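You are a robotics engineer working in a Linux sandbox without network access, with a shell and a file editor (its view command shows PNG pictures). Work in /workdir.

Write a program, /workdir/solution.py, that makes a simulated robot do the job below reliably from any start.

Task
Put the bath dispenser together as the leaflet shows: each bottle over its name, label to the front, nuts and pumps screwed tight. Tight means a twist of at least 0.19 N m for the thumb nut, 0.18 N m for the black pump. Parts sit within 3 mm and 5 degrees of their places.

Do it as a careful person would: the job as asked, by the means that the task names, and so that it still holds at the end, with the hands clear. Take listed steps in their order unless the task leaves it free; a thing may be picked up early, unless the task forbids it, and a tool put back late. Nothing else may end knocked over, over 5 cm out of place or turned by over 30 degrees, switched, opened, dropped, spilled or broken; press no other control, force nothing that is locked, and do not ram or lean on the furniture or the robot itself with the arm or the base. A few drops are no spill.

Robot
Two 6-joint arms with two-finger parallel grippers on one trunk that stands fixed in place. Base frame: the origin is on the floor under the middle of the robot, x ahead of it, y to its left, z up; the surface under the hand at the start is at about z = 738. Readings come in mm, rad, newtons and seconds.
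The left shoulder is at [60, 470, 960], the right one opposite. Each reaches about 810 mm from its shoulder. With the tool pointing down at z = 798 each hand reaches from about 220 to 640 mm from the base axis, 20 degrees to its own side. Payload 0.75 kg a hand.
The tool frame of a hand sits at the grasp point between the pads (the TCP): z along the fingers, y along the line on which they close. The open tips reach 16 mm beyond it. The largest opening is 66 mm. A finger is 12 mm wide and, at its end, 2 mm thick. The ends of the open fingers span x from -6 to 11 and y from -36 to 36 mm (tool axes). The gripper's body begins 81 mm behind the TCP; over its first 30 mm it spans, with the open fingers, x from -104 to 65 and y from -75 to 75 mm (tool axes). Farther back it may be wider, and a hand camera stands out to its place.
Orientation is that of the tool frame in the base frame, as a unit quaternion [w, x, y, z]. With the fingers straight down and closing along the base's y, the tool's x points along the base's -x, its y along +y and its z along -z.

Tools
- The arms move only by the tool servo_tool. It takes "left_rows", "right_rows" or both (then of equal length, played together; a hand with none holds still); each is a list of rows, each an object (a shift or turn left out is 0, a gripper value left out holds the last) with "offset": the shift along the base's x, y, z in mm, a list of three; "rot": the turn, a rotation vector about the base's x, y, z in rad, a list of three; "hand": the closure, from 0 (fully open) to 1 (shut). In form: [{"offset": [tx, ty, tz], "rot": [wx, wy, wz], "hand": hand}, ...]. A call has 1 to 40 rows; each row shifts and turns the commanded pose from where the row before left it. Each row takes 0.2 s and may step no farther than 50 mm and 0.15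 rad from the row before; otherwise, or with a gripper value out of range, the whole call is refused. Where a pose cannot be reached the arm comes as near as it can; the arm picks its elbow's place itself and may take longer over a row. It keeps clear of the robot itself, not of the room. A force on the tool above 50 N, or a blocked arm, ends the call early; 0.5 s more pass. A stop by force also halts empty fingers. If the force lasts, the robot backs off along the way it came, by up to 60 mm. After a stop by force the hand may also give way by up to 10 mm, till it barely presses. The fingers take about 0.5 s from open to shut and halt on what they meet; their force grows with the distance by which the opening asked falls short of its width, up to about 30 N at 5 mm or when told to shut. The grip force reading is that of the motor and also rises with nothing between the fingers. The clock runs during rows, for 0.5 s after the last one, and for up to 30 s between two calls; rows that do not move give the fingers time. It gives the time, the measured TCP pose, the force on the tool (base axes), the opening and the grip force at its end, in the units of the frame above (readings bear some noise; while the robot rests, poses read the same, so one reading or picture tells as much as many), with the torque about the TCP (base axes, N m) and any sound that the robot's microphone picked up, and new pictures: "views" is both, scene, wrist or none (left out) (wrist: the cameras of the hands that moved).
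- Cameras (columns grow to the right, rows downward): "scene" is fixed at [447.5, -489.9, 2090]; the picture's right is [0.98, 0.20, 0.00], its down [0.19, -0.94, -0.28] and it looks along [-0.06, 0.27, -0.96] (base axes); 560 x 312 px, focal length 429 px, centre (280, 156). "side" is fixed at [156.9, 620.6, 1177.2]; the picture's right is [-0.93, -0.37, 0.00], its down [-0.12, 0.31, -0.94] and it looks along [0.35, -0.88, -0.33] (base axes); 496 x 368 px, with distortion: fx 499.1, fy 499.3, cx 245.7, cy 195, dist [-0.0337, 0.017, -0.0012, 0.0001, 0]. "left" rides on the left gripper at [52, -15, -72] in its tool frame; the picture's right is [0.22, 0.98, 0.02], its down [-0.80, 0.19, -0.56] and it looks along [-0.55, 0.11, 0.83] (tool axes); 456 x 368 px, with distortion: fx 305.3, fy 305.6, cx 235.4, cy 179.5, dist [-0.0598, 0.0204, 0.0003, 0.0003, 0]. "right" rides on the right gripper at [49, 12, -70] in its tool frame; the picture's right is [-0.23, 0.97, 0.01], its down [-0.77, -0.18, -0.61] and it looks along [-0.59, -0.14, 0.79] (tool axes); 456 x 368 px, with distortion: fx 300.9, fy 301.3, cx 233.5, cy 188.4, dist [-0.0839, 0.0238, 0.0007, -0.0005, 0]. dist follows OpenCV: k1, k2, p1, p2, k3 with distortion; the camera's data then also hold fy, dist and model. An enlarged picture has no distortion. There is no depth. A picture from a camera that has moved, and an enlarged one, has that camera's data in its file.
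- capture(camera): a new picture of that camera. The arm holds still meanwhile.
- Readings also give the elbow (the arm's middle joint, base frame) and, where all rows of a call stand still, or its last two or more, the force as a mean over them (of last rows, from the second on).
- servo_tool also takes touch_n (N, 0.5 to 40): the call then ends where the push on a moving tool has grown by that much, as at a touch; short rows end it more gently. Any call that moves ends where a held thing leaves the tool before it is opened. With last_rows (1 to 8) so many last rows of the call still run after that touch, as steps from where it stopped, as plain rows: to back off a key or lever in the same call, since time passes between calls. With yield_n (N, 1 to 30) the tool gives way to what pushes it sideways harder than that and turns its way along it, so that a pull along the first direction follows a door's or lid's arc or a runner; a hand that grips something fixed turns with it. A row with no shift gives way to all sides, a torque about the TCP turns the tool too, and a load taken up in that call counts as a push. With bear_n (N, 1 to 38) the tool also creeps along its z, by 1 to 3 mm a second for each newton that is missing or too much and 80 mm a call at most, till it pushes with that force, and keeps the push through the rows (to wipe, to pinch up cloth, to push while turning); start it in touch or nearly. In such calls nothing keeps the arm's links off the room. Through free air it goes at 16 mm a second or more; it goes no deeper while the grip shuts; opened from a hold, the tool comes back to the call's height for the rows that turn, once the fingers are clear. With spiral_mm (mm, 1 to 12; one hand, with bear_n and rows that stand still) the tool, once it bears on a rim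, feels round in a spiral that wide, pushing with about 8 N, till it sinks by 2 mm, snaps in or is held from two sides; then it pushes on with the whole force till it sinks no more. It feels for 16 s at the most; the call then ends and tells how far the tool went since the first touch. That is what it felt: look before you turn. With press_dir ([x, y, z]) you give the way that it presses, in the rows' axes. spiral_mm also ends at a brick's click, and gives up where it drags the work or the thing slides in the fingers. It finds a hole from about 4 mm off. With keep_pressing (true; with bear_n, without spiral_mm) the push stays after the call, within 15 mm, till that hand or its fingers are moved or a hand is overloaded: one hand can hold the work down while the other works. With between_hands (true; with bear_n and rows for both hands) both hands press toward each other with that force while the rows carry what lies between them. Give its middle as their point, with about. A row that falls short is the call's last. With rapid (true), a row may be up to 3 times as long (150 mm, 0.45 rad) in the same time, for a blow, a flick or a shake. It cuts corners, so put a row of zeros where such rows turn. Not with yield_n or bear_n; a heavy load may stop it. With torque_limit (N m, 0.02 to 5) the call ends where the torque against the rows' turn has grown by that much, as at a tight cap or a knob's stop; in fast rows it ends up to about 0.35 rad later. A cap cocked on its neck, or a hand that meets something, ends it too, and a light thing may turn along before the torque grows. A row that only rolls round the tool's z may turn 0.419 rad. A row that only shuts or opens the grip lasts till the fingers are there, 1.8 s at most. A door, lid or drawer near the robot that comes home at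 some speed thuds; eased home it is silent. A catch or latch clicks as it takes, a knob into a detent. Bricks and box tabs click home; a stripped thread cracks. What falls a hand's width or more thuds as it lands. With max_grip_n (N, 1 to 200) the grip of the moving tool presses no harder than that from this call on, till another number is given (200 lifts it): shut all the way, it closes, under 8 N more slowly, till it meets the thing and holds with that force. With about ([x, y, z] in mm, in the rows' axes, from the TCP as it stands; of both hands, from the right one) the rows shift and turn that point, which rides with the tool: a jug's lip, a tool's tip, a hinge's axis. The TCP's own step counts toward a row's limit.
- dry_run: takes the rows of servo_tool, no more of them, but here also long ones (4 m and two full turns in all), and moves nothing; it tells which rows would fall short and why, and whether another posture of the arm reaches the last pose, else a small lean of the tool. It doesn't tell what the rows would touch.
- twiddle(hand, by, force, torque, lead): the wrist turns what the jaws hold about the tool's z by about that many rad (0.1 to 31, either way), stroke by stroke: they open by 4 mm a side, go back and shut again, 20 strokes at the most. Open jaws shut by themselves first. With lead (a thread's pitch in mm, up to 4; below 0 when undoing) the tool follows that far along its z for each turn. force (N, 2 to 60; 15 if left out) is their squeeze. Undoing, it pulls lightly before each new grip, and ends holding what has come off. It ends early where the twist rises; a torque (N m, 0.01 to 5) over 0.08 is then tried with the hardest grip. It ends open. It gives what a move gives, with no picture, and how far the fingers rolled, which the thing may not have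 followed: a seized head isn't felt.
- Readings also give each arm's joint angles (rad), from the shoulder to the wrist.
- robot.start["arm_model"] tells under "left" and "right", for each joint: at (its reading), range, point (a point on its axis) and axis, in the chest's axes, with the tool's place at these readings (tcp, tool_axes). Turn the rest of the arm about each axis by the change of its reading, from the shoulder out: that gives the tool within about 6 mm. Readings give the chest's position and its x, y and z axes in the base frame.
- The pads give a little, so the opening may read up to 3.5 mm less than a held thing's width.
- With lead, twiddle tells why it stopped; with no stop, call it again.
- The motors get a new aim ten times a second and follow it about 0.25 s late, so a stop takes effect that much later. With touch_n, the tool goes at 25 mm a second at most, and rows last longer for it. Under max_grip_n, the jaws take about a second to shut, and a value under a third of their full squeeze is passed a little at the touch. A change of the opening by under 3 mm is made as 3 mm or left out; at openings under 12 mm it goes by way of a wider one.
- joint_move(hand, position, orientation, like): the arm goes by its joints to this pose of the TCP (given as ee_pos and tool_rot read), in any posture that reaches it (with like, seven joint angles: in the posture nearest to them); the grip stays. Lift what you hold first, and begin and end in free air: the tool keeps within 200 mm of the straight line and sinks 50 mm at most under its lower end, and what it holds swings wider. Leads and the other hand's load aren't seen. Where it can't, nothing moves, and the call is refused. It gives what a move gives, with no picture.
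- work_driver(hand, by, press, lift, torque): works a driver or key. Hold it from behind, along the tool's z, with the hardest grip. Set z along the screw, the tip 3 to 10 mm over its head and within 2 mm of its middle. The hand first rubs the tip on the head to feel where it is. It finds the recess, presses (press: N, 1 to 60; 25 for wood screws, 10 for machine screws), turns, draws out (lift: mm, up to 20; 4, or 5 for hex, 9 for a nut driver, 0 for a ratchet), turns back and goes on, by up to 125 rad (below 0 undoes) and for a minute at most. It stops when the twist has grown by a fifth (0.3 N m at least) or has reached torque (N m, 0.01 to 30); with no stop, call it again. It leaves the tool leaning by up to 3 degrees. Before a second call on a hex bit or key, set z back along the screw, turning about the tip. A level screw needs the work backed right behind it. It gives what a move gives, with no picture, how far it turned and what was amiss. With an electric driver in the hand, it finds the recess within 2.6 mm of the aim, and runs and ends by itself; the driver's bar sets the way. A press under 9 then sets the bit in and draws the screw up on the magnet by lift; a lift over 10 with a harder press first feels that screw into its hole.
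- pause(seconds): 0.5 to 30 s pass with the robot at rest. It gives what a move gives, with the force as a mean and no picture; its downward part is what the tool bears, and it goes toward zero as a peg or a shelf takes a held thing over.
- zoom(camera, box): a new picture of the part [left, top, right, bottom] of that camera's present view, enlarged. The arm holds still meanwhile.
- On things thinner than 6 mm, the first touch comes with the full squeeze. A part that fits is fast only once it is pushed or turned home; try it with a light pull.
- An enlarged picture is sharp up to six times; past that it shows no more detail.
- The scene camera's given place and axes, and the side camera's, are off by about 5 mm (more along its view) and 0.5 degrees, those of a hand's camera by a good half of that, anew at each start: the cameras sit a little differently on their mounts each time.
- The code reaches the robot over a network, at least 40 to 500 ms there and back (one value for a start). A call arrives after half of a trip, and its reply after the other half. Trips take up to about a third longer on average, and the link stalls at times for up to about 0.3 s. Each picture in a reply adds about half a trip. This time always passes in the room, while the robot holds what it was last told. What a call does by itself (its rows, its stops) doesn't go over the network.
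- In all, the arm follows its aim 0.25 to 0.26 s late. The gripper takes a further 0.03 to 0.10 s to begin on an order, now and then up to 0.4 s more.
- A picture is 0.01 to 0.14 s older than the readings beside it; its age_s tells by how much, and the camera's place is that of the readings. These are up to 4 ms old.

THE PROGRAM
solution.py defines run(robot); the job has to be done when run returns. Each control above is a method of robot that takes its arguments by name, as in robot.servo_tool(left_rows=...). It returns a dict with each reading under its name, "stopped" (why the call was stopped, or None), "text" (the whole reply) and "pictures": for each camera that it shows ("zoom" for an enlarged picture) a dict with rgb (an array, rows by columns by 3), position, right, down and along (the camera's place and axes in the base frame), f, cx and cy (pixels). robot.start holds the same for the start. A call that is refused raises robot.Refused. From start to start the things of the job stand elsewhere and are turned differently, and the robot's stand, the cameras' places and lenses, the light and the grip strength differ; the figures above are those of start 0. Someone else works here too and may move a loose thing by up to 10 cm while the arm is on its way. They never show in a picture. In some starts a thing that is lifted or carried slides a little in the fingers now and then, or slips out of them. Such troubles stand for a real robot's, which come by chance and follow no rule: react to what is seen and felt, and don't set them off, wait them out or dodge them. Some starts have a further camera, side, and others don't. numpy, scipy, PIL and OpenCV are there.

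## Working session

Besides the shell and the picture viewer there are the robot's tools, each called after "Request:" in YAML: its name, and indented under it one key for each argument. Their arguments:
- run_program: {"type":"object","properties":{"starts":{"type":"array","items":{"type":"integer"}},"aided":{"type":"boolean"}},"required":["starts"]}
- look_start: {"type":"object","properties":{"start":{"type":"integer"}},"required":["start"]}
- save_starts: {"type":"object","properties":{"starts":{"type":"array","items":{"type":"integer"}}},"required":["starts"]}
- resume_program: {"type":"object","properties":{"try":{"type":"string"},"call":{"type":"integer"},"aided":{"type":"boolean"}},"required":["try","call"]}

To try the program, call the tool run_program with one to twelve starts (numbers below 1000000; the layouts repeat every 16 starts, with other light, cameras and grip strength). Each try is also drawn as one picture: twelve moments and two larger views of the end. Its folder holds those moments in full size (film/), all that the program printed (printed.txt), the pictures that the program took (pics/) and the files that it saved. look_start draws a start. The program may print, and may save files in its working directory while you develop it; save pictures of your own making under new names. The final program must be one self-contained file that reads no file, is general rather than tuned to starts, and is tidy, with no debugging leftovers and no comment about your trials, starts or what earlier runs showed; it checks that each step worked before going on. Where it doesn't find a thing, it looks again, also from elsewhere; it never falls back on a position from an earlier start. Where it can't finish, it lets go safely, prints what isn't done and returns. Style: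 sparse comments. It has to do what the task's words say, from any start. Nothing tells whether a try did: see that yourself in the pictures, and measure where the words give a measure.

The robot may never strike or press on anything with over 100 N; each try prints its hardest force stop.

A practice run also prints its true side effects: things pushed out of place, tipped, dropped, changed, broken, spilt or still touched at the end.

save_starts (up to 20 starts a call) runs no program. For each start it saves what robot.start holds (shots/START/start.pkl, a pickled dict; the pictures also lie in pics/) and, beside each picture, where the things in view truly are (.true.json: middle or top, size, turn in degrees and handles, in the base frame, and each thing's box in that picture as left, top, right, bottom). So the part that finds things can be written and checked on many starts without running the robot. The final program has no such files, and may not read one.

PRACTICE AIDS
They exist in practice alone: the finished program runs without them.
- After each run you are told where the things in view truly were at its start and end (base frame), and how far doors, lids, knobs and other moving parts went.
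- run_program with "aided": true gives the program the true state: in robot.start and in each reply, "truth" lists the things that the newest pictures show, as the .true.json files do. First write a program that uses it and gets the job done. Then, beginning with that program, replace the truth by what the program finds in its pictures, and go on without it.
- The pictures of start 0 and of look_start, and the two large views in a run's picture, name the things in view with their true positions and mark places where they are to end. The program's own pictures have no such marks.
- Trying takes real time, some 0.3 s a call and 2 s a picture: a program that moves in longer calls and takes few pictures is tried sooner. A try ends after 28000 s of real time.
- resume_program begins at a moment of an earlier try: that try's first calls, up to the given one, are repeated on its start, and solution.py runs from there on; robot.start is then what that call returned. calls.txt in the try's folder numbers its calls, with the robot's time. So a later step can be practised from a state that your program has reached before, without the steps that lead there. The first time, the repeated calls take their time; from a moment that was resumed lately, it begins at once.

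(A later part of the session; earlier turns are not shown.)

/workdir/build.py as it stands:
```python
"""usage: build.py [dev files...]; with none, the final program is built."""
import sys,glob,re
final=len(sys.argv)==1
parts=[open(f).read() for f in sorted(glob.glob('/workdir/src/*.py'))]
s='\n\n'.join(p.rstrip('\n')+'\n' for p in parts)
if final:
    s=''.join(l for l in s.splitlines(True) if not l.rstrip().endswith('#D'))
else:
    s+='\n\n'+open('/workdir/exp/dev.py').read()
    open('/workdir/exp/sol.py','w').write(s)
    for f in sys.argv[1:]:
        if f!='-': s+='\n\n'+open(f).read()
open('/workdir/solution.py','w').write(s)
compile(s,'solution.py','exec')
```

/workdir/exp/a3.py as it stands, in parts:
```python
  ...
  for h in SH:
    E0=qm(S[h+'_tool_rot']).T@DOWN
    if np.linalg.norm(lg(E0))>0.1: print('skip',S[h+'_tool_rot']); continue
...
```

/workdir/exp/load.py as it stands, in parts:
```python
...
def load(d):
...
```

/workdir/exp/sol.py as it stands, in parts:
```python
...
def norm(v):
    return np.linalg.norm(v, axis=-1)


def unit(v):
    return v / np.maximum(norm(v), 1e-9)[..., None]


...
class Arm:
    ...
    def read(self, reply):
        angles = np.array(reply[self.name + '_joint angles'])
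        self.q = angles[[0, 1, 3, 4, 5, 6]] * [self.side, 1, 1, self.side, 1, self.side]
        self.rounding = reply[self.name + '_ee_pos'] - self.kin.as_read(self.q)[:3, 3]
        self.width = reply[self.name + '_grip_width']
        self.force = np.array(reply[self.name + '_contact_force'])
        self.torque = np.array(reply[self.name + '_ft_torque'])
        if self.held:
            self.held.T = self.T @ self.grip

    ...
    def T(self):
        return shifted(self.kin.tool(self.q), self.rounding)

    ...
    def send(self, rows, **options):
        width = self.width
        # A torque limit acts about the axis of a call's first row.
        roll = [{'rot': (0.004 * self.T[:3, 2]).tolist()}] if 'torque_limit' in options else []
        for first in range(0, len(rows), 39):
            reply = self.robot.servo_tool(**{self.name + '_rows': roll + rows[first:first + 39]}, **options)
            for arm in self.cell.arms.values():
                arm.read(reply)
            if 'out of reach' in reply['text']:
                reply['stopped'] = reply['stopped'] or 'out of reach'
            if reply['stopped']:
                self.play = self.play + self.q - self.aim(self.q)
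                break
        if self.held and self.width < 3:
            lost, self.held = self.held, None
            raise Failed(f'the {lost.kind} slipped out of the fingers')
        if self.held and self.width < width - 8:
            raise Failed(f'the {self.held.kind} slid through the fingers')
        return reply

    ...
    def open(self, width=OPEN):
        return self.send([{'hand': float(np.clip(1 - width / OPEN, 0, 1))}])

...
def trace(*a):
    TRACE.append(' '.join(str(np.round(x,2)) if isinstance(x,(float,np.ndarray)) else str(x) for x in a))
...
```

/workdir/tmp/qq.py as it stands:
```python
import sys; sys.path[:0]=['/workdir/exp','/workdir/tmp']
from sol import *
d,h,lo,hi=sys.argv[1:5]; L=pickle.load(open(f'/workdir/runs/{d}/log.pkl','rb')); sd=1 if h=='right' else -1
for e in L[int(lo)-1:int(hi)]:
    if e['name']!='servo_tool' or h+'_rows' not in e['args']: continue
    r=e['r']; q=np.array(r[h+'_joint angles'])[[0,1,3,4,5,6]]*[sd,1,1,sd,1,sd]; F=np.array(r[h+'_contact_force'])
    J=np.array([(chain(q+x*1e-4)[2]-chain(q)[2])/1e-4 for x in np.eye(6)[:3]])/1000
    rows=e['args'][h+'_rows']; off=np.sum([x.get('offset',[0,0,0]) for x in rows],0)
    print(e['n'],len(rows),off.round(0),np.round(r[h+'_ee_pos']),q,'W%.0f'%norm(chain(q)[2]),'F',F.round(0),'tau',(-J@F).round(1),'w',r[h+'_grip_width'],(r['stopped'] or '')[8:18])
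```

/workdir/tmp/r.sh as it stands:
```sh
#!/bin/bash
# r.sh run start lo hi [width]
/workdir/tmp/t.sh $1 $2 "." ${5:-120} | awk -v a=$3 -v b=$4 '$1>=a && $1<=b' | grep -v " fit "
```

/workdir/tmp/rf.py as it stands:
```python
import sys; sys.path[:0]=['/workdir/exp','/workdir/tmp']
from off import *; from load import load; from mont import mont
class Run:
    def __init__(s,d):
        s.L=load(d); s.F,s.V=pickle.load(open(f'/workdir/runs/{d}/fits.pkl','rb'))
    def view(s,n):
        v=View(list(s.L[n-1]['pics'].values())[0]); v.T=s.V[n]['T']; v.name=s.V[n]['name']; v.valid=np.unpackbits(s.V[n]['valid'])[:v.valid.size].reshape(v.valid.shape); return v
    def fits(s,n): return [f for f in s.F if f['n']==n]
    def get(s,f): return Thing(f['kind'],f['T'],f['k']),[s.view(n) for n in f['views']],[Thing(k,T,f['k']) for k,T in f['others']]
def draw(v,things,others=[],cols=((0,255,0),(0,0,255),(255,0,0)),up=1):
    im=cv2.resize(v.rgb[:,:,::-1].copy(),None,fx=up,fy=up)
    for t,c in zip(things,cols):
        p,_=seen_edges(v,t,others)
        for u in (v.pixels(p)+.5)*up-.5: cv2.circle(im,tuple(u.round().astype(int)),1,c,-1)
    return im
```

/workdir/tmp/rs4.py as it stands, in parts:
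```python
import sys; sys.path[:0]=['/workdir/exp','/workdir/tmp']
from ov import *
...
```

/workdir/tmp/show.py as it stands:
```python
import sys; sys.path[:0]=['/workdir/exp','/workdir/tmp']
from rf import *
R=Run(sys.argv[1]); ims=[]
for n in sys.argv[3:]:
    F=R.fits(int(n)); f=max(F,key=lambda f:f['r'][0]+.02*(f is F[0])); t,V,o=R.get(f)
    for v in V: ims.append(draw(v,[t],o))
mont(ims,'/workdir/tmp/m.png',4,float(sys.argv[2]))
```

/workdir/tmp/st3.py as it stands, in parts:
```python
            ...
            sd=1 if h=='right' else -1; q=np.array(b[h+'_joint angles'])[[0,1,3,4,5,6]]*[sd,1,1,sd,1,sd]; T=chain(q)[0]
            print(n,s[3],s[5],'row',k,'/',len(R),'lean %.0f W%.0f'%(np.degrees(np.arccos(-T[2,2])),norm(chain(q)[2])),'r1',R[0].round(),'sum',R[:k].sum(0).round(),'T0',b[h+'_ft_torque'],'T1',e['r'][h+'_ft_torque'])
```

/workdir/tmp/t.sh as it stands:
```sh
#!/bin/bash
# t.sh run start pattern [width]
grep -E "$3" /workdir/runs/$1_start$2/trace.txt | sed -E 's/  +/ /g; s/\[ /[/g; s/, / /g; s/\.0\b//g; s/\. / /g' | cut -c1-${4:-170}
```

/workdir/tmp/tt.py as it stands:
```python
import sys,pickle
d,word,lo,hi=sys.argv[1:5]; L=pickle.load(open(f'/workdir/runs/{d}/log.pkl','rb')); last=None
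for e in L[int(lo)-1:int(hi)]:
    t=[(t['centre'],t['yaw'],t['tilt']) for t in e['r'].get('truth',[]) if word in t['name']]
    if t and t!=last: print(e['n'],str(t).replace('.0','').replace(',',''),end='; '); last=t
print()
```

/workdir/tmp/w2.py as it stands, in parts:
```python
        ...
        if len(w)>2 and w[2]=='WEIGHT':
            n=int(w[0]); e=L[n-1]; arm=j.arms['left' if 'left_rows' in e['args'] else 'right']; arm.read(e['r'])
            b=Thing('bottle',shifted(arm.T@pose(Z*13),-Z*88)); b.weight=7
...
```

Request:
run_program:
  starts: [56,73,75,79,67,71,69,72,66,78]
  aided: true

```text
start 56: the program ran to its end; ended at 1779 s after 1088 calls; force stops 0; side effects: none; picture: runs/027_start56/film.png
truly, at the start (base frame, mm): shampoo bottle middle [501.0, 150.0, 814.0], turned -65.0 degrees; conditioner bottle middle [549.0, 39.0, 814.0], turned 107.0 degrees; body wash bottle middle [452.0, 66.0, 814.0], turned -106.0 degrees; locking plate middle [532.0, -263.0, 759.0], turned -119.0 degrees; thumb nut middle [342.0, -366.0, 753.0], turned -107.0 degrees; thumb nut middle [303.0, -322.0, 753.0], turned 103.0 degrees; black pump middle [280.0, -495.0, 830.0], turned 10.0 degrees; black pump middle [357.0, -482.0, 830.0], turned 10.0 degrees; black pump middle [433.0, -469.0, 830.0], turned 10.0 degrees; pump block middle [355.0, -474.0, 799.0], turned -80.0 degrees; slate dispenser stand middle [426.0, -181.0, 815.0], turned -135.0 degrees; plate rest middle [529.0, -265.0, 751.0], turned -115.0 degrees
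truly, at the end (base frame, mm): shampoo bottle middle [479.0, -124.0, 828.0], turned -149.0 degrees; conditioner bottle middle [417.0, -166.0, 828.0], turned -149.0 degrees; body wash bottle middle [355.0, -207.0, 828.0], turned -149.0 degrees; locking plate middle [417.0, -165.0, 872.0], turned -147.0 degrees; thumb nut middle [311.0, -236.0, 882.0], turned 154.0 degrees; thumb nut middle [522.0, -96.0, 882.0], turned 135.0 degrees; black pump middle [479.0, -133.0, 857.0], turned 3.0 degrees; black pump middle [415.0, -158.0, 857.0], turned -171.0 degrees; black pump middle [356.0, -199.0, 857.0], turned 168.0 degrees
The dispenser is assembled.
real 1888

start 73: the program ran to its end; ended at 1924 s after 1189 calls; force stops 0; side effects: none; picture: runs/027_start73/film.png
truly, at the start (base frame, mm): shampoo bottle middle [529.0, 194.0, 816.0], turned -110.0 degrees; conditioner bottle middle [385.0, 102.0, 816.0], turned -97.0 degrees; body wash bottle middle [612.0, 126.0, 816.0], turned 160.0 degrees; locking plate middle [630.0, -190.0, 760.0], turned -110.0 degrees; thumb nut middle [332.0, -159.0, 754.0], turned -44.0 degrees; thumb nut middle [452.0, -325.0, 754.0], turned -113.0 degrees; black pump middle [429.0, -490.0, 833.0], turned 28.0 degrees; black pump middle [502.0, -458.0, 833.0], turned 24.0 degrees; black pump middle [575.0, -426.0, 833.0], turned 24.0 degrees; slate dispenser stand middle [498.0, -134.0, 818.0], turned -95.0 degrees; pump block middle [499.0, -450.0, 801.0], turned -66.0 degrees
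truly, at the end (base frame, mm): shampoo bottle middle [509.0, -57.0, 831.0], turned -98.0 degrees; conditioner bottle middle [501.0, -133.0, 831.0], turned -98.0 degrees; body wash bottle middle [492.0, -210.0, 831.0], turned -98.0 degrees; locking plate middle [500.0, -134.0, 876.0], turned -96.0 degrees; thumb nut middle [514.0, -4.0, 887.0], turned 106.0 degrees; thumb nut middle [487.0, -263.0, 887.0], turned 122.0 degrees; black pump middle [507.0, -49.0, 860.0], turned -168.0 degrees; black pump middle [497.0, -125.0, 860.0], turned -156.0 degrees; black pump middle [487.0, -203.0, 860.0], turned -143.0 degrees
The dispenser is assembled.
real 2050

start 75: the program ran to its end; ended at 2594 s after 1259 calls; force stops 0; side effects: none; picture: runs/027_start75/film.png
truly, at the start (base frame, mm): shampoo bottle middle [444.0, 94.0, 800.0], turned -117.0 degrees; conditioner bottle middle [597.0, 217.0, 800.0], turned -65.0 degrees; body wash bottle middle [497.0, 385.0, 800.0], turned 54.0 degrees; locking plate middle [632.0, -80.0, 748.0], turned -109.0 degrees; thumb nut middle [397.0, -229.0, 742.0], turned -82.0 degrees; thumb nut middle [493.0, -231.0, 742.0], turned -118.0 degrees; black pump middle [341.0, -312.0, 815.0], turned -20.0 degrees; black pump middle [411.0, -338.0, 815.0], turned -20.0 degrees; black pump middle [481.0, -364.0, 815.0], turned -16.0 degrees; pump block middle [414.0, -331.0, 786.0], turned -110.0 degrees; slate dispenser stand middle [518.0, -45.0, 801.0], turned -99.0 degrees
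truly, at the end (base frame, mm): shampoo bottle middle [530.0, 24.0, 814.0], turned -102.0 degrees; conditioner bottle middle [518.0, -46.0, 814.0], turned -101.0 degrees; body wash bottle middle [506.0, -117.0, 814.0], turned -102.0 degrees; locking plate middle [517.0, -46.0, 855.0], turned -99.0 degrees; thumb nut middle [538.0, 73.0, 866.0], turned -135.0 degrees; thumb nut middle [498.0, -165.0, 866.0], turned -87.0 degrees; black pump middle [538.0, 26.0, 841.0], turned 103.0 degrees; black pump middle [526.0, -44.0, 841.0], turned 110.0 degrees; black pump middle [499.0, -117.0, 841.0], turned -86.0 degrees
The dispenser is assembled.
real 2552

start 79: the program ran to its end; ended at 2395 s after 1125 calls; force stops 0; side effects: none; picture: runs/027_start79/film.png
truly, at the start (base frame, mm): shampoo bottle middle [570.0, 239.0, 799.0], turned -65.0 degrees; conditioner bottle middle [512.0, 416.0, 799.0], turned 124.0 degrees; body wash bottle middle [375.0, 164.0, 799.0], turned 46.0 degrees; locking plate middle [608.0, 50.0, 752.0], turned 88.0 degrees; thumb nut middle [487.0, -242.0, 745.0], turned -69.0 degrees; thumb nut middle [454.0, -182.0, 745.0], turned -115.0 degrees; black pump middle [605.0, -297.0, 814.0], turned 39.0 degrees; black pump middle [660.0, -254.0, 814.0], turned 39.0 degrees; black pump middle [714.0, -210.0, 814.0], turned 39.0 degrees; slate dispenser stand middle [468.0, 7.0, 801.0], turned -96.0 degrees
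truly, at the end (base frame, mm): shampoo bottle middle [479.0, 77.0, 812.0], turned -97.0 degrees; conditioner bottle middle [473.0, 10.0, 812.0], turned -98.0 degrees; body wash bottle middle [466.0, -56.0, 812.0], turned -97.0 degrees; locking plate middle [472.0, 10.0, 851.0], turned 85.0 degrees; thumb nut middle [462.0, -102.0, 861.0], turned 92.0 degrees; thumb nut middle [484.0, 123.0, 861.0], turned 48.0 degrees; black pump middle [486.0, 80.0, 838.0], turned 111.0 degrees; black pump middle [479.0, 15.0, 838.0], turned 127.0 degrees; black pump middle [473.0, -54.0, 838.0], turned 108.0 degrees
The dispenser is assembled.
real 2277

start 67: the program ran to its end; ended at 1950 s after 1110 calls; force stops 0; side effects: none; picture: runs/027_start67/film.png
truly, at the start (base frame, mm): shampoo bottle middle [352.0, 33.0, 814.0], turned -113.0 degrees; conditioner bottle middle [530.0, 339.0, 814.0], turned -124.0 degrees; body wash bottle middle [542.0, 212.0, 814.0], turned 120.0 degrees; locking plate middle [602.0, -56.0, 764.0], turned -107.0 degrees; thumb nut middle [340.0, -161.0, 757.0], turned -79.0 degrees; thumb nut middle [369.0, -211.0, 757.0], turned -56.0 degrees; black pump middle [394.0, -385.0, 829.0], turned 4.0 degrees; black pump middle [467.0, -380.0, 829.0], turned 4.0 degrees; black pump middle [540.0, -375.0, 829.0], turned 4.0 degrees; pump block middle [467.0, -373.0, 801.0], turned -86.0 degrees; slate dispenser stand middle [481.0, -64.0, 816.0], turned -106.0 degrees
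truly, at the end (base frame, mm): shampoo bottle middle [502.0, 3.0, 828.0], turned -108.0 degrees; conditioner bottle middle [482.0, -65.0, 828.0], turned -109.0 degrees; body wash bottle middle [462.0, -132.0, 828.0], turned -109.0 degrees; locking plate middle [481.0, -65.0, 869.0], turned -107.0 degrees; thumb nut middle [516.0, 49.0, 879.0], turned 83.0 degrees; thumb nut middle [448.0, -178.0, 879.0], turned 67.0 degrees; black pump middle [506.0, -4.0, 855.0], turned 29.0 degrees; black pump middle [488.0, -69.0, 855.0], turned 57.0 degrees; black pump middle [468.0, -136.0, 855.0], turned 56.0 degrees
The dispenser is assembled.
real 2075

start 71: the program ran to its end; ended at 3633 s after 1569 calls; force stops 0; side effects: none; picture: runs/027_start71/film.png
truly, at the start (base frame, mm): shampoo bottle middle [555.0, 299.0, 807.0], turned -6.0 degrees; conditioner bottle middle [521.0, 369.0, 807.0], turned -54.0 degrees; body wash bottle middle [392.0, 174.0, 807.0], turned -94.0 degrees; locking plate middle [655.0, 85.0, 756.0], turned 81.0 degrees; thumb nut middle [454.0, -215.0, 749.0], turned -121.0 degrees; thumb nut middle [660.0, -200.0, 749.0], turned -87.0 degrees; black pump middle [422.0, -338.0, 822.0], turned 16.0 degrees; black pump middle [493.0, -318.0, 822.0], turned 10.0 degrees; black pump middle [564.0, -298.0, 822.0], turned 16.0 degrees; pump block middle [491.0, -311.0, 793.0], turned -74.0 degrees; slate dispenser stand middle [530.0, -18.0, 808.0], turned -99.0 degrees
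truly, at the end (base frame, mm): shampoo bottle middle [540.0, 52.0, 820.0], turned -101.0 degrees; conditioner bottle middle [528.0, -18.0, 820.0], turned -101.0 degrees; body wash bottle middle [517.0, -88.0, 820.0], turned -102.0 degrees; locking plate middle [527.0, -19.0, 861.0], turned 81.0 degrees; thumb nut middle [548.0, 100.0, 872.0], turned -17.0 degrees; thumb nut middle [509.0, -136.0, 872.0], turned 155.0 degrees; black pump middle [546.0, 47.0, 847.0], turned 51.0 degrees; black pump middle [536.0, -17.0, 847.0], turned 95.0 degrees; black pump middle [516.0, -95.0, 847.0], turned -8.0 degrees
Trying again: something is under the hand
Trying again: the plate slipped out of the fingers
Trying again: the plate slipped out of the fingers
Trying again: the pump is not where it was
The dispenser is assembled.
real 3406

start 69: the program ran to its end; ended at 2115 s after 1075 calls; force stops 0; side effects: none; picture: runs/027_start69/film.png
truly, at the start (base frame, mm): shampoo bottle middle [597.0, 70.0, 809.0], turned -138.0 degrees; conditioner bottle middle [535.0, 178.0, 809.0], turned -102.0 degrees; body wash bottle middle [368.0, 116.0, 809.0], turned 87.0 degrees; locking plate middle [596.0, -119.0, 759.0], turned -88.0 degrees; thumb nut middle [370.0, -250.0, 753.0], turned -95.0 degrees; thumb nut middle [453.0, -302.0, 753.0], turned -137.0 degrees; black pump middle [338.0, -382.0, 823.0], turned -17.0 degrees; black pump middle [404.0, -407.0, 823.0], turned -21.0 degrees; black pump middle [471.0, -433.0, 823.0], turned -21.0 degrees; pump block middle [407.0, -400.0, 795.0], turned -111.0 degrees; slate dispenser stand middle [468.0, -108.0, 810.0], turned -82.0 degrees
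truly, at the end (base frame, mm): shampoo bottle middle [459.0, -40.0, 822.0], turned -84.0 degrees; conditioner bottle middle [468.0, -108.0, 822.0], turned -83.0 degrees; body wash bottle middle [478.0, -175.0, 822.0], turned -84.0 degrees; locking plate middle [468.0, -109.0, 862.0], turned -82.0 degrees; thumb nut middle [452.0, 7.0, 872.0], turned -102.0 degrees; thumb nut middle [485.0, -222.0, 872.0], turned -137.0 degrees; black pump middle [466.0, -41.0, 848.0], turned 84.0 degrees; black pump middle [461.0, -111.0, 848.0], turned -66.0 degrees; black pump middle [486.0, -177.0, 848.0], turned 80.0 degrees
The dispenser is assembled.
real 2119

start 72: the program ran to its end; ended at 1725 s after 1008 calls; force stops 0; side effects: none; picture: runs/027_start72/film.png
truly, at the start (base frame, mm): shampoo bottle middle [501.0, 150.0, 814.0], turned -65.0 degrees; conditioner bottle middle [549.0, 39.0, 814.0], turned 107.0 degrees; body wash bottle middle [452.0, 66.0, 814.0], turned -106.0 degrees; locking plate middle [532.0, -263.0, 759.0], turned -119.0 degrees; thumb nut middle [342.0, -366.0, 753.0], turned -107.0 degrees; thumb nut middle [303.0, -322.0, 753.0], turned 103.0 degrees; black pump middle [280.0, -496.0, 830.0], turned 10.0 degrees; black pump middle [357.0, -482.0, 830.0], turned 10.0 degrees; black pump middle [433.0, -469.0, 830.0], turned 10.0 degrees; pump block middle [355.0, -474.0, 799.0], turned -80.0 degrees; slate dispenser stand middle [426.0, -181.0, 815.0], turned -135.0 degrees; plate rest middle [529.0, -265.0, 751.0], turned -115.0 degrees
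truly, at the end (base frame, mm): shampoo bottle middle [482.0, -128.0, 828.0], turned -138.0 degrees; conditioner bottle middle [429.0, -180.0, 828.0], turned -138.0 degrees; body wash bottle middle [376.0, -233.0, 828.0], turned -138.0 degrees; locking plate middle [428.0, -181.0, 872.0], turned 45.0 degrees; thumb nut middle [339.0, -269.0, 882.0], turned 76.0 degrees; thumb nut middle [519.0, -91.0, 882.0], turned -124.0 degrees; black pump middle [487.0, -134.0, 857.0], turned 38.0 degrees; black pump middle [429.0, -172.0, 857.0], turned -180.0 degrees; black pump middle [375.0, -224.0, 857.0], turned -174.0 degrees
The dispenser is assembled.
real 1865

start 66: the program ran to its end; ended at 2145 s after 1247 calls; force stops 0; side effects: none; picture: runs/027_start66/film.png
truly, at the start (base frame, mm): shampoo bottle middle [498.0, 332.0, 807.0], turned 118.0 degrees; conditioner bottle middle [418.0, 191.0, 807.0], turned 36.0 degrees; body wash bottle middle [577.0, 183.0, 807.0], turned 47.0 degrees; locking plate middle [668.0, -75.0, 755.0], turned -79.0 degrees; thumb nut middle [417.0, -189.0, 749.0], turned -62.0 degrees; thumb nut middle [483.0, -221.0, 749.0], turned -88.0 degrees; black pump middle [434.0, -308.0, 823.0], turned -11.0 degrees; black pump middle [507.0, -323.0, 823.0], turned -11.0 degrees; black pump middle [580.0, -337.0, 823.0], turned -11.0 degrees; slate dispenser stand middle [498.0, 0.0, 809.0], turned -113.0 degrees; pump block middle [509.0, -315.0, 793.0], turned -101.0 degrees
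truly, at the end (base frame, mm): shampoo bottle middle [526.0, 65.0, 821.0], turned -115.0 degrees; conditioner bottle middle [498.0, -1.0, 821.0], turned -115.0 degrees; body wash bottle middle [470.0, -67.0, 821.0], turned -115.0 degrees; locking plate middle [498.0, -1.0, 863.0], turned -113.0 degrees; thumb nut middle [546.0, 111.0, 874.0], turned 17.0 degrees; thumb nut middle [450.0, -113.0, 874.0], turned 1.0 degrees; black pump middle [521.0, 71.0, 849.0], turned -136.0 degrees; black pump middle [491.0, 3.0, 849.0], turned -123.0 degrees; black pump middle [475.0, -73.0, 849.0], turned 41.0 degrees
Trying again: the nut slipped out of the fingers
The dispenser is assembled.
real 2232

start 78: the program ran to its end; ended at 2151 s after 1276 calls; force stops 0; side effects: none; picture: runs/027_start78/film.png
truly, at the start (base frame, mm): shampoo bottle middle [508.0, 214.0, 798.0], turned -55.0 degrees; conditioner bottle middle [665.0, 33.0, 798.0], turned 122.0 degrees; body wash bottle middle [392.0, 3.0, 798.0], turned 70.0 degrees; locking plate middle [590.0, -244.0, 749.0], turned 65.0 degrees; thumb nut middle [466.0, -345.0, 743.0], turned -123.0 degrees; thumb nut middle [403.0, -199.0, 743.0], turned -88.0 degrees; black pump middle [378.0, -427.0, 812.0], turned -16.0 degrees; black pump middle [446.0, -446.0, 812.0], turned -16.0 degrees; black pump middle [513.0, -465.0, 812.0], turned -16.0 degrees; pump block middle [448.0, -439.0, 785.0], turned -106.0 degrees; slate dispenser stand middle [521.0, -140.0, 799.0], turned -108.0 degrees; plate rest middle [593.0, -243.0, 741.0], turned -104.0 degrees
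truly, at the end (base frame, mm): shampoo bottle middle [538.0, -74.0, 811.0], turned -111.0 degrees; conditioner bottle middle [516.0, -138.0, 811.0], turned -111.0 degrees; body wash bottle middle [493.0, -202.0, 811.0], turned -111.0 degrees; locking plate middle [515.0, -138.0, 850.0], turned 71.0 degrees; thumb nut middle [553.0, -29.0, 860.0], turned -45.0 degrees; thumb nut middle [478.0, -246.0, 860.0], turned -128.0 degrees; black pump middle [531.0, -78.0, 837.0], turned -60.0 degrees; black pump middle [523.0, -137.0, 837.0], turned 101.0 degrees; black pump middle [501.0, -201.0, 837.0], turned 93.0 degrees
The dispenser is assembled.
real 2210
```

```bash
cd /workdir; cat > tmp/tight.sh <<'E'
#!/bin/bash
for d in /workdir/runs/$1_start*; do echo -n "${d##*start}: "; awk '$3=="stroke"{n++; if($9==1){m=-99; for(i=17;i<=NF;i++) if($i>m) m=$i; printf "%d ",m} else if($10=="True") printf "s "; else if ($12>0.17) printf "e%s ",$12} $3=="MISS"{printf "MISS "} $3=="SCREWED"{printf "[%s %.1f/%d] ",substr($4,1,1),$6,n; n=0}' $d/trace.txt; echo; done
E
chmod +x tmp/tight.sh; tmp/tight.sh 027; cat > tmp/mv.py <<'E'
# when did the stand / block / rest truly move
import sys,glob,pickle,numpy as np
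for d in sorted(sum([glob.glob('/workdir/runs/%s_start*'%a) for a in sys.argv[1:]],[])):
    L=pickle.load(open(d+'/log.pkl','rb')); T={}
    for l in open(d+'/trace.txt'):
        s=l.split()
        if len(s)>3 and s[0].isdigit() and s[2] not in('fit','!!'): T.setdefault(int(s[0]),' '.join(s[2:12]))
    last={}
    for e in L:
        for t in e['r'].get('truth',[]):
            k=t['name'].split()[-1]
            if k in('stand','block','rest','leaflet'):
                p=np.r_[t['centre'][:2],t['yaw']]
                if k in last and np.abs(p-last[k]).max()>(2.5 if k!='rest' else 9): print(d[-11:].replace('_start',' '),e['n'],k,(p-last[k]).astype(int),T.get(e['n'],'')[:50])
                last[k]=p
E
python3 tmp/mv.py 026 027
```

```text
56: s 0 s 0 s 34 [n 6.7/21] s 42 [n 6.7/13] s 50 [p 1.7/4] s 39 [p 1.7/4] s 35 [p 1.7/4] 
66: s 35 [n 6.3/20] s 43 [n 6.2/12] s 34 [p 1.8/9] s 39 [p 1.8/9] s 43 [p 1.8/7] 
67: s 36 [n 5.7/20] s 36 [n 5.3/10] s 48 [p 1.9/9] s 45 [p 1.9/7] e0.24 39 [p 1.8/4] 
69: s 42 [n 5.1/18] s 37 [n 5.1/10] s 34 [p 1.8/6] s 35 [p 1.8/5] e0.21 52 [p 1.8/4] 
71: s 33 [n 5.7/18] s 37 [n 5.7/11] s 35 [p 2.4/15] s 34 [p 2.4/16] s 37 [p 2.4/11] 
72: s 45 [n 6.8/21] e0.18 38 [n 6.6/12] s 46 [p 1.8/5] s 37 [p 1.8/4] s 51 [p 1.8/4] 
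73: s 42 [n 6.2/29] s 40 [n 6.2/12] s 49 [p 1.8/10] s 49 [p 1.8/5] s 35 [p 1.7/4] 
75: s 47 [n 5.6/21] s 37 [n 5.6/11] s 39 [p 2.2/12] s 40 [p 2.2/11] s 38 [p 2.2/6] 
78: s 29 41 [n 5.4/29] s 38 [n 5.4/10] s 14 s 39 [p 1.7/10] s 36 [p 1.7/5] s 45 [p 1.7/5] 
79: s 34 [n 5.6/11] s 36 [n 5.6/11] s 58 [p 2.0/7] s 43 [p 2.0/9] s 5 s 45 [p 2.0/8] 
026 38 1120 stand [-2  2 -5] stroke pump right 32 of 80 0 True tw 0.01
026 62 1173 stand [-3 -2 -1] stir 10 -9.15 [-2.49 -2.23]
027 56 507 stand [3 2 0] stroke nut right 131 of 130 0 False tw -0.07
027 56 624 stand [-4  5 -4] 
027 56 625 stand [-4  5 -3] stroke nut right 22 of 40 1 False tw 0.34
027 56 882 stand [ 1  3 -1] 
027 78 1240 stand [-4  0 -1] 
```

```bash
cd /workdir && tmp/r.sh 027 56 560 627 150 | grep -E "stroke|SCREWED"; python3 tmp/qq.py 027_start56 right 613 626 | sed -E 's/  +/ /g; s/\[ /[/g; s/\. / /g'; python3 tmp/tt.py 027_start56 stand 500 900; tmp/r.sh 026 62 1160 1180 | grep -E "PECK|stir|SEATED|lower"; tmp/r.sh 027 78 1226 1246 | grep -E "PECK|stir|SEATED|lower|stroke"
```

```text
563 788 stroke nut right 40 of 40 1 False tw -0.12 w 24.8 z 127.37 -3 -1 -1 -2 -3 -3 -5 -3 0 -8 -11 -12
570 803 stroke nut right 131 of 130 0 False tw -0.06 w 25.9 z 127.14 
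577 818 stroke nut right 131 of 130 0 False tw -0.12 w 25.7 z 127.01 
585 836 stroke nut right 129 of 130 0 False tw 0.15 w 25.4 z 126.85 
598 860 stroke nut right 130 of 130 0 False tw -0.06 w 24.6 z 126.1 
609 877 stroke nut right 104 of 130 0 True tw -0.31 w 24 z 126.03 
625 892 stroke nut right 22 of 40 1 False tw 0.34 w 25.9 z 125.29 9 14 22 30 28 29 34
627 895 SCREWED nut 1 6.73 [-129.18 1.05 125.23]
614 4 [-2 -2 -1.] [521 -96 896.] [0.62 0.76 0.98 0.2 1.16 -0.72] W559 F [20 13 0.] tau [0.6 -2.8 1.2] w 42.1 
615 2 [-3 2 -4.] [517 -94 890.] [0.63 0.76 1.01 0.2 1.14 -0.72] W557 F [18 13 -1.] tau [0.1 -3.4 0.9] w 42.1 
616 2 [3 -1 6.] [517 -95 890.] [0.62 0.76 1.01 0.21 1.15 -0.71] W557 F [3 2 -7.] tau [-0.1 -4.2 -1.9] w 42.1 
617 2 [2 -0 2.] [519 -95 893.] [0.62 0.75 1 0.2 1.15 -0.71] W557 F [6 4 -7.] tau [0 -4.6 -1.6] w 42.1 
618 1 [0 0 0] [519 -95 893.] [0.62 0.75 1 0.2 1.15 -0.71] W557 F [4 4 -2.] tau [-0.4 -1.7 -0.3] w 25.7 
619 1 [-3 -0 -4.] [519 -95 893.] [0.62 0.75 1 0.2 1.15 -0.71] W557 F [20 13 -0.] tau [0.6 -3.2 1.3] w 25.7 
620 1 [-0 0 -1.] [519 -95 893.] [0.63 0.74 1.02 0.18 1.13 -0.65] W555 F [22 14 0.] tau [1 -3 1.6] w 25.7 
621 1 [-0 0 -0.] [519 -95 893.] [0.64 0.73 1.04 0.16 1.1 -0.58] W553 F [21 15 0.] tau [0.5 -2.9 1.7] w 25.9 
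622 1 [0 0 -0.] [519 -95 893.] [0.65 0.72 1.06 0.13 1.08 -0.5 ] W550 F [21 14 -0.] tau [0.6 -3.2 1.5] w 25.9 
623 1 [0 -0 -0.] [519 -95 893.] [0.66 0.72 1.07 0.1 1.06 -0.41] W549 F [20 14 1.] tau [0.6 -2.5 1.9] w 25.9 
624 1 [0 -0 -0.] [520 -96 893.] [0.67 0.71 1.08 0.06 1.05 -0.32] W548 F [20 14 1.] tau [0.7 -2.6 1.8] w 25.9 
625 1 [0 -0 -0.] [520 -96 893.] [0.67 0.71 1.08 0.03 1.05 -0.24] W547 F [20 14 -1.] tau [0.6 -3.3 1.4] w 25.9 
626 1 [0 0 0] [520 -96 893.] [0.67 0.71 1.08 0.04 1.05 -0.24] W548 F [-4 -3 0.] tau [0.1 0.6 -0.3] w 41.9 
500 [([425 -181 815] -135 0)]; 506 [([424 -182 815] -135 0)]; 507 [([427 -180 815] -135 0)]; 514 [([428 -179 815] -135 0)]; 522 [([429 -178 815] -135 0)]; 526 [([428 -178 815] -135 0)]; 540 [([429 -178 815] -135 0)]; 552 [([429 -177 815] -135 0)]; 557 [([429 -178 815] -135 0)]; 569 [([428 -178 815] -135 0)]; 577 [([429 -177 815] -135 0)]; 597 [([430 -177 815] -135 0)]; 598 [([429 -177 815] -135 0)]; 608 [([430 -177 815] -135 0)]; 609 [([428 -178 815] -135 0)]; 618 [([429 -178 815] -135 0)]; 623 [([427 -177 815] -136 0)]; 624 [([423 -172 815] -140 0)]; 625 [([419 -167 815] -143 0)]; 664 [([419 -168 815] -143 0)]; 665 [([419 -167 815] -143 0)]; 666 [([420 -167 815] -143 0)]; 676 [([419 -167 815] -143 0)]; 686 [([418 -167 815] -143 0)]; 697 [([419 -166 815] -143 0)]; 721 [([418 -167 815] -143 0)]; 736 [([417 -167 815] -143 0)]; 746 [([417 -168 815] -143 0)]; 852 [([418 -168 815] -143 0)]; 862 [([417 -168 815] -143 0)]; 882 [([418 -165 815] -144 0)]; 
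1164 1708 lower 4.2 owed 1.5 [-5.8 -3.3 4.7]
1165 1709 lower 4.1 owed 7.1 [-11.2 -6.7 9.9]
1166 1710 lower 4 owed 12.6 [-9.9 -6.4 16 ]
1167 1714 stir 2 2.38 [0.48 -0.01]
1168 1717 stir 3.2 2.06 [0.77 0.29]
1169 1721 stir 4.4 1.39 [0.97 0.53]
1170 1724 stir 5.6 0.79 [1.96 0.92]
1171 1728 stir 7 0.52 [2.05 1.04]
1172 1732 stir 8.5 0.37 [1.66 0.91]
1173 1735 stir 10 -9.15 [-2.49 -2.23]
1173 1735 PECK pump 10.6 [0 0.] True [2.1 -2 -11.6 -1.2 -1.1 -0.1]
1174 1736 lower 10 owed 7.7 [-1.6 -0.1 12.9]
1174 1736 SEATED pump [1.5 -1.9 -1.9 -1.1 -1.1 -0 ]
1237 2070 stroke pump right 185 of 185 0 False tw 0.05 w 28.5 z 135.59 
```

```bash
cd /workdir && tmp/t.sh 027 71 "LEG|TROUBLE|REFOUND|TRUE|LOST" 130 | tail -32 | cut -d' ' -f1,3-; grep -c LOST runs/02[67]*/trace.txt | tr '\n' ' ' | sed 's/runs.//g; s/_start/ /g; s/.trace.txt//g'
```

```text
175 LEG bottle left lean 0 w 48.74 [0 0 82.93] [521.09 365.06 742.19] [309.27 -29.87 740.97] tilt [0 0.] margin 8
199 LEG bottle right lean 25 w 48.74 [0 0 84.98] [308.66 -29.38 740.98] [526.87 -22.55 756.4 ] tilt [0 0.] margin 8
220 TROUBLE in carry something is under the hand
231 TROUBLE something is under the hand
251 REFOUND bottle 0.51 3 [313.85 2.21 811.5 ] 0 1.63
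251 TRUE ([317 0 807] 0 [741 872])
256 LEG bottle right lean 25 w 48.74 [0 0 84.98] [314.22 -1.97 742.61] [526.91 -21.93 756.51] tilt [0 0.] margin 8
310 LEG bottle left lean 0 w 48.74 [0 0 82.93] [390.45 171.4 742.2 ] [309.27 30.13 740.97] tilt [0 0.] margin 8
335 LEG bottle right lean -5 w 48.74 [0 0 83.4] [308.81 30.02 741.01] [515.51 -91.29 756.58] tilt [0 0.] margin 8
381 LEG plate left lean 35 w 54.59 [108.2 -2.8 1.99] [653.12 79.96 754.06] [334.89 -14.76 742.2 ] tilt [0 0.] margin 8
405 LEG plate right lean 20 w 42.89 [-25.34 0 5.19] [333.64 -17.44 742.08] [526.85 -21.95 860.12] tilt [0 0.] margin 8
423 TROUBLE in carry the plate slipped out of the fingers
423 TROUBLE the plate slipped out of the fingers
444 REFOUND plate 0.5 3 [370.49 -24.46 744.55] 0 0.54
444 TRUE ([373 -22 744] 0 [742 746])
444 LEG plate right lean 20 w 42.89 [25.34 0 5.19] [370.59 -24.71 741.66] [526.85 -21.95 860.12] tilt [0 0.] margin 8
459 TROUBLE in carry the plate slipped out of the fingers
459 TROUBLE the plate slipped out of the fingers
480 REFOUND plate 0.48 3 [370.66 -25.26 744.74] 0 0.35
480 TRUE ([373 -23 744] 0 [742 746])
480 LEG plate right lean 20 w 42.89 [25.34 0 5.19] [370.77 -25.51 741.85] [526.85 -21.95 860.12] tilt [0 0.] margin 8
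530 LEG nut right lean -5 w 24.37 [0 0 8.] [449.74 -218.19 742.2 ] [305.03 -15 742.2 ] tilt [0 0.] margin 8
555 LEG nut left lean 15 w 24.37 [0 0 8.17] [304.48 -16.11 742.19] [546.01 95.19 870.63] tilt [0 0.] margin 8
769 LEG nut right lean -20 w 24.37 [0 0 8.21] [656.16 -205.11 742.19] [507.38 -139.85 870.54] tilt [0 0.] margin 5
904 LEG pump right lean 45 w 31.19 [0 0 8.8] [415.32 -334.29 844.55] [538.14 47.65 876.49] tilt [0 0.] margin 8
911 locate pump 0.36 LOST
911 TROUBLE the pump is not where it was
931 REFOUND pump 0.64 3 [415.78 -336.8 865.3 ] 0 0
931 TRUE ([422 -338 822] 0 [758 885])
931 LEG pump right lean 45 w 31.19 [0 0 8.8] [415 -334.14 845.78] [538.14 47.65 876.49] tilt [0 0.] margin 8
1171 LEG pump right lean 30 w 31.19 [0 0 9.16] [486.64 -314.8 844.55] [525.48 -21.96 876.46] tilt [0 0.] margin 8
1413 LEG pump right lean 15 w 31.19 [0 0 9.15] [557.07 -295.36 844.55] [513.46 -91.47 876.46] tilt [0 0.] margin 8
026 36:0 026 38:0 026 45:0 026 48:0 026 49:0 026 50:0 026 56:11 026 58:0 026 60:0 026 62:0 027 56:0 027 66:0 027 67:0 027 69:0 027 71:1 027 72:0 027 73:0 027 75:0 027 78:0 027 79:0 
```

```bash
cd /workdir && python3 build.py - && tmp/r.sh 027 71 211 231 100 | grep -v label; tmp/r.sh 027 71 452 459 100; tmp/t.sh 027 71 "^(908|911) " 100; python3 tmp/show.py 027_start71 0.6 216 908 911
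```

```text
211 388 WEIGHT 2.38 4.72 35.63
213 388 locate bottle 0.39 [-0.8 -0.7 -0 -0.5 0.9 0.2]
213 388 LOW 20
216 396 locate bottle 0.37 [-2.3 -1.3 0.4 -0.7 0.7 0.4]
218 396 locate stand 0.63 [-0.6 -0.1 0.1 0 0 0 ]
218 396 settle 3.1 -11.6
219 401 settle 10.2 -9.6
220 403 settle 8.3 -9.9
220 403 TROUBLE in carry something is under the hand
220 403 LOW 20
223 408 locate bottle 0.45 [0.5 0.2 -0.8 -0.1 1.5 0.1]
223 408 settle 18.7 -26.7
224 412 settle 7.1 -14.3
225 414 settle 2.4 -0.3
226 415 lower 26.4 owed 7.9 [-3.6 -7.8 21.7]
226 415 SEATED bottle [-6.5 6.4 14.5 1.4 1.6 0.5]
228 419 !! None | right hand out of reach approached as far as the arm can: row 1 (row 1: the arm ca
231 421 locate bottle 0.44 [-0.9 -2.2 0 0 -0 -0.2]
231 421 TROUBLE something is under the hand
452 962 locate plate 0.66 [0.2 0.4 -0 -0 -0 0.1]
452 962 settle 1.7 -14.5
453 965 settle 1.3 0.4
453 965 settle 4.3 -3.6
454 966 settle 1.5 0.3
455 967 settle 1.5 0.9
456 969 settle 0.7 0.3
457 970 lower 4.8 owed 4.1 [3.8 0.6 11.9]
458 972 gripped plate 42.5 42.89 [-0.1 0.8 0.4 -0.1 -0.3 0.2]
459 975 !! stopped in row 6 (right hand): the held thing left the tool; the commanded pose is now th
459 975 TROUBLE in carry the plate slipped out of the fingers
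459 975 TROUBLE the plate slipped out of the fingers
908 1979 fit pump 0.61 127 [2.1 -2.1 0 -0 0 3.3]
908 1979 locate pump 0.61 [2.1 -2.1 0 -0 0 3.3]
911 1982 fit pump 0.41 136 [1.3 -0.9 0 0 0 1 ]
911 1982 locate pump 0.36 LOST
911 1982 TROUBLE the pump is not where it was
```

View /workdir/tmp/m.png

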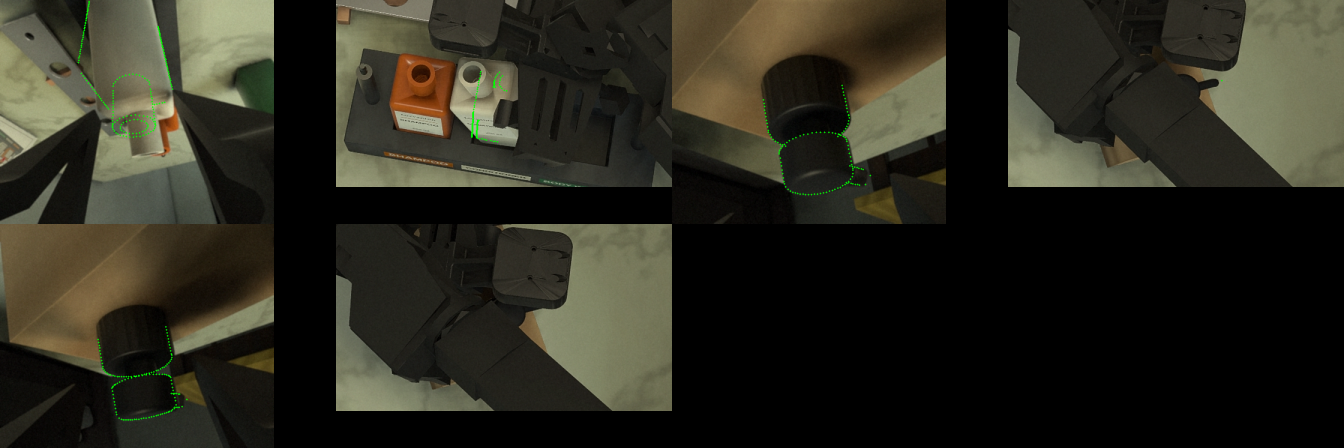

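```bash
cd /workdir && cat > tmp/sl.py <<'E'
# true motion of held parts relative to the tool
import sys,glob; sys.path[:0]=['/workdir/exp','/workdir/tmp']
from sol import *
for d in sorted(sum([glob.glob('/workdir/runs/%s_start*'%a) for a in sys.argv[1:]],[])):
    L=pickle.load(open(d+'/log.pkl','rb'))
    for l in open(d+'/trace.txt'):
        s=l.split()
        if len(s)>3 and s[2]=='gripped':
            n=int(s[0]); h='left' if 'left_rows' in L[n-1]['args'] else 'right'; last=None; name=None
            for e in L[n-1:]:
                r=e['r']
                if e['name']!='servo_tool': continue
                if e['args'].get(h+'_rows',[{}])[0].get('hand',1)<1 or r[h+'_grip_width']<3: break
                P=np.array(r[h+'_ee_pos']); q=r[h+'_tool_rot']; R=Rotation.from_quat([*q[1:],q[0]]).as_matrix(); y=R[:,1]; x=unit(np.cross(y,-Z))
                tr=[t for t in r.get('truth',[]) if t['name'].endswith(s[3]) and (name is None or t['name']==name) and norm((t['centre']-P)[:2])<(140 if s[3]=='plate' else 50)]
                if not tr: continue
                t=min(tr,key=lambda t:norm(t['centre']-P)); name=t['name']; c=t['centre']-P; p=np.array([c@x,c@y,c[2],t['tilt']])
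                if last is not None and np.abs(p-last).max()>6: print(d[-11:].replace('_start',' '),e['n'],s[3],'lean %.0f'%np.degrees(np.arcsin(R[2,0])),(p-last).round().astype(int),r[h+'_grip_width'])
                last=p
E
python3 tmp/sl.py 023 025 026 027 | awk '{printf "%s; ", $0}' | sed -E 's/  +/ /g; s/\[ /[/g' | cut -c1-2600
```

```text
023 34 123 bottle lean 39 [-7 3 3 0] 47.7; 023 34 247 bottle lean -1 [-13 0 0 0] 47.7; 023 34 248 bottle lean -0 [1 6 1 1] 47.7; 023 34 296 plate lean -37 [-8 -7 5 2] 51.9; 023 34 678 nut lean -20 [5 -8 -4 2] 23.7; 023 34 884 pump lean -46 [-1 -9 -7 0] 30.0; 023 34 1128 pump lean -31 [0 -7 -5 1] 30.4; 023 38 255 bottle lean -12 [-20 -3 6 48] 45.6; 023 38 262 bottle lean 18 [18 3 -6 -27] 45.6; 023 38 263 bottle lean 34 [6 2 -2 -14] 45.6; 023 39 844 nut lean 24 [-2 1 -7 1] 24.3; 023 39 994 pump lean -46 [-2 -9 -12 1] 29.6; 023 39 1296 pump lean -27 [-4 -7 -3 1] 29.6; 023 39 1297 pump lean -32 [4 -1 -7 0] 29.6; 023 43 179 bottle lean -31 [-1 -1 -7 1] 47.7; 023 43 325 bottle lean 44 [11 4 7 -89] 47.4; 023 43 497 plate lean -1 [2 0 8 -3] 51.9; 023 43 1190 pump lean -40 [1 -4 -7 3] 30.3; 023 43 1386 pump lean -51 [8 1 2 12] 30.3; 023 45 711 pump lean -29 [-3 -7 -3 0] 31.6; 023 46 201 bottle lean -56 [6 6 -8 0] 20.6; 023 46 205 bottle lean -57 [1 -19 -7 0] 20.6; 023 46 232 bottle lean 4 [5 7 -2 1] 45.2; 023 46 279 bottle lean -8 [7 4 3 1] 45.2; 023 46 328 nut lean -8 [-7 4 -2 1] 23.0; 023 46 433 plate lean 3 [-2 1 -4 -9] 40.8; 023 46 480 nut lean -22 [-6 6 3 1] 23.2; 023 46 887 nut lean -3 [-7 -1 0 1] 21.8; 023 47 209 bottle lean -1 [-1 0 -8 0] 44.4; 023 47 230 bottle lean -2 [1 -7 -8 0] 44.0; 023 47 1328 pump lean -12 [-51 3 10 59] 28.0; 023 47 1329 pump lean -33 [-10 2 13 20] 28.0; 023 47 1382 pump lean -4 [-7 1 -18 -33] 28.0; 023 47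 1383 pump lean -51 [-24 2 -13 -47] 28.0; 023 47 1384 pump lean -64 [-10 1 0 -14] 28.0; 025 36 491 bottle lean 5 [0 -2 -39 -4] 23.0; 025 38 205 bottle lean -20 [-5 1 -8 1] 45.8; 025 38 965 pump lean -49 [5 4 11 1] 28.6; 025 43 268 bottle lean -0 [4 2 -42 2] 22.5; 025 43 553 nut lean -43 [-19 -2 -6 -91] 23.7; 025 43 587 nut lean 20 [13 -1 -3 -62] 24.6; 025 43 588 nut lean 43 [6 0 3 -25] 24.6; 025 43 1325 pump lean -12 [5 -1 0 7] 30.0; 025 43 1496 pump lean 31 [35 0 -26 -74] 30.9; 025 43 1497 pump lean 56 [15 0 2 -21] 30.9; 025 45 414 nut lean -31 [7 -3 -5 0] 25.2; 025 45 845 pump lean -29 [-3 -7 -3 -1] 31.6; 025 45 1132 pump lean -10 [6 0 0 7] 31.0; 025 45 1135 pump lean -9 [-2 -1 -2 -7] 31.3; 025 45 1172 pump lean -14 [6 1 -1 9] 31.0; 025 45 1215 pump lean -34 [-3 -1 -3 8] 31.9; 025 45 1217 pump lean -36 [-6 6 1 8] 30.7; 025 45 1221 pump lean -33 [3 -5 -6 -6] 26.1; 025 45 1261 pump lean -12 [10 1 2 14] 31.3; 025 45 1264 pump lean -10 [6 4 -2 11] 31.9; 025 45 1266 pump lean -25 [1 1 2 7] 31.0; 025 45 1271 pump lean -21 [-5 -1 -6 -9] 31.0; 025 45 1272 pump lean -17 [-6 1 -11 -6] 24.6; 025 45 1314 pump lean -14 [5 -1 2 7] 31.0; 025 4
```

```bash
cd /workdir && sed -i 's/if last is not None and np.abs(p-last).max()>6:/if last is not None and max(abs(p-last)[0]-9,abs(p-last)[2]-12)>0 and abs(p-last)[3]<5:/' tmp/sl.py && python3 tmp/sl.py 017 018 019 020 021 022 023 025 026 027 | awk '{printf "%s; ", $0}' | sed -E 's/  +/ /g; s/\[ /[/g' | cut -c1-1500; echo; python3 tmp/tt.py 027_start71 conditioner 209 216; python3 tmp/qq.py 027_start71 right 210 214 | cut -c1-60; python3 tmp/show.py 027_start71 0.7 213
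```

```text
/017 8 279 bottle lean 1 [11 0 0 0] 49.9; 

209 [([312 -28 807] -88 0)]; 210 [([314 -28 807] -88 0)]; 211 [([312 -19 816] -89 16)]; 214 [([532 -7 838] -100 15)]; 
210 1 [0 0 0] [317. -29. 845.] [ 0.94  0.47  1.73  0.5   0.5
211 7 [-1.  1. 53.] [314. -30. 881.] [ 0.94  0.41  1.7   0.4
214 25 [214.   5.   8.] [530. -19. 904.] [ 0.67  0.96  0.63 Traceback (most recent call last):
  File "/workdir/tmp/sl.py", line 5, in <module>
    L=pickle.load(open(d+'/log.pkl','rb'))
                  ~~~~^^^^^^^^^^^^^^^^^^^
FileNotFoundError: [Errno 2] No such file or directory: '/workdir/runs/019_start10/log.pkl'
```

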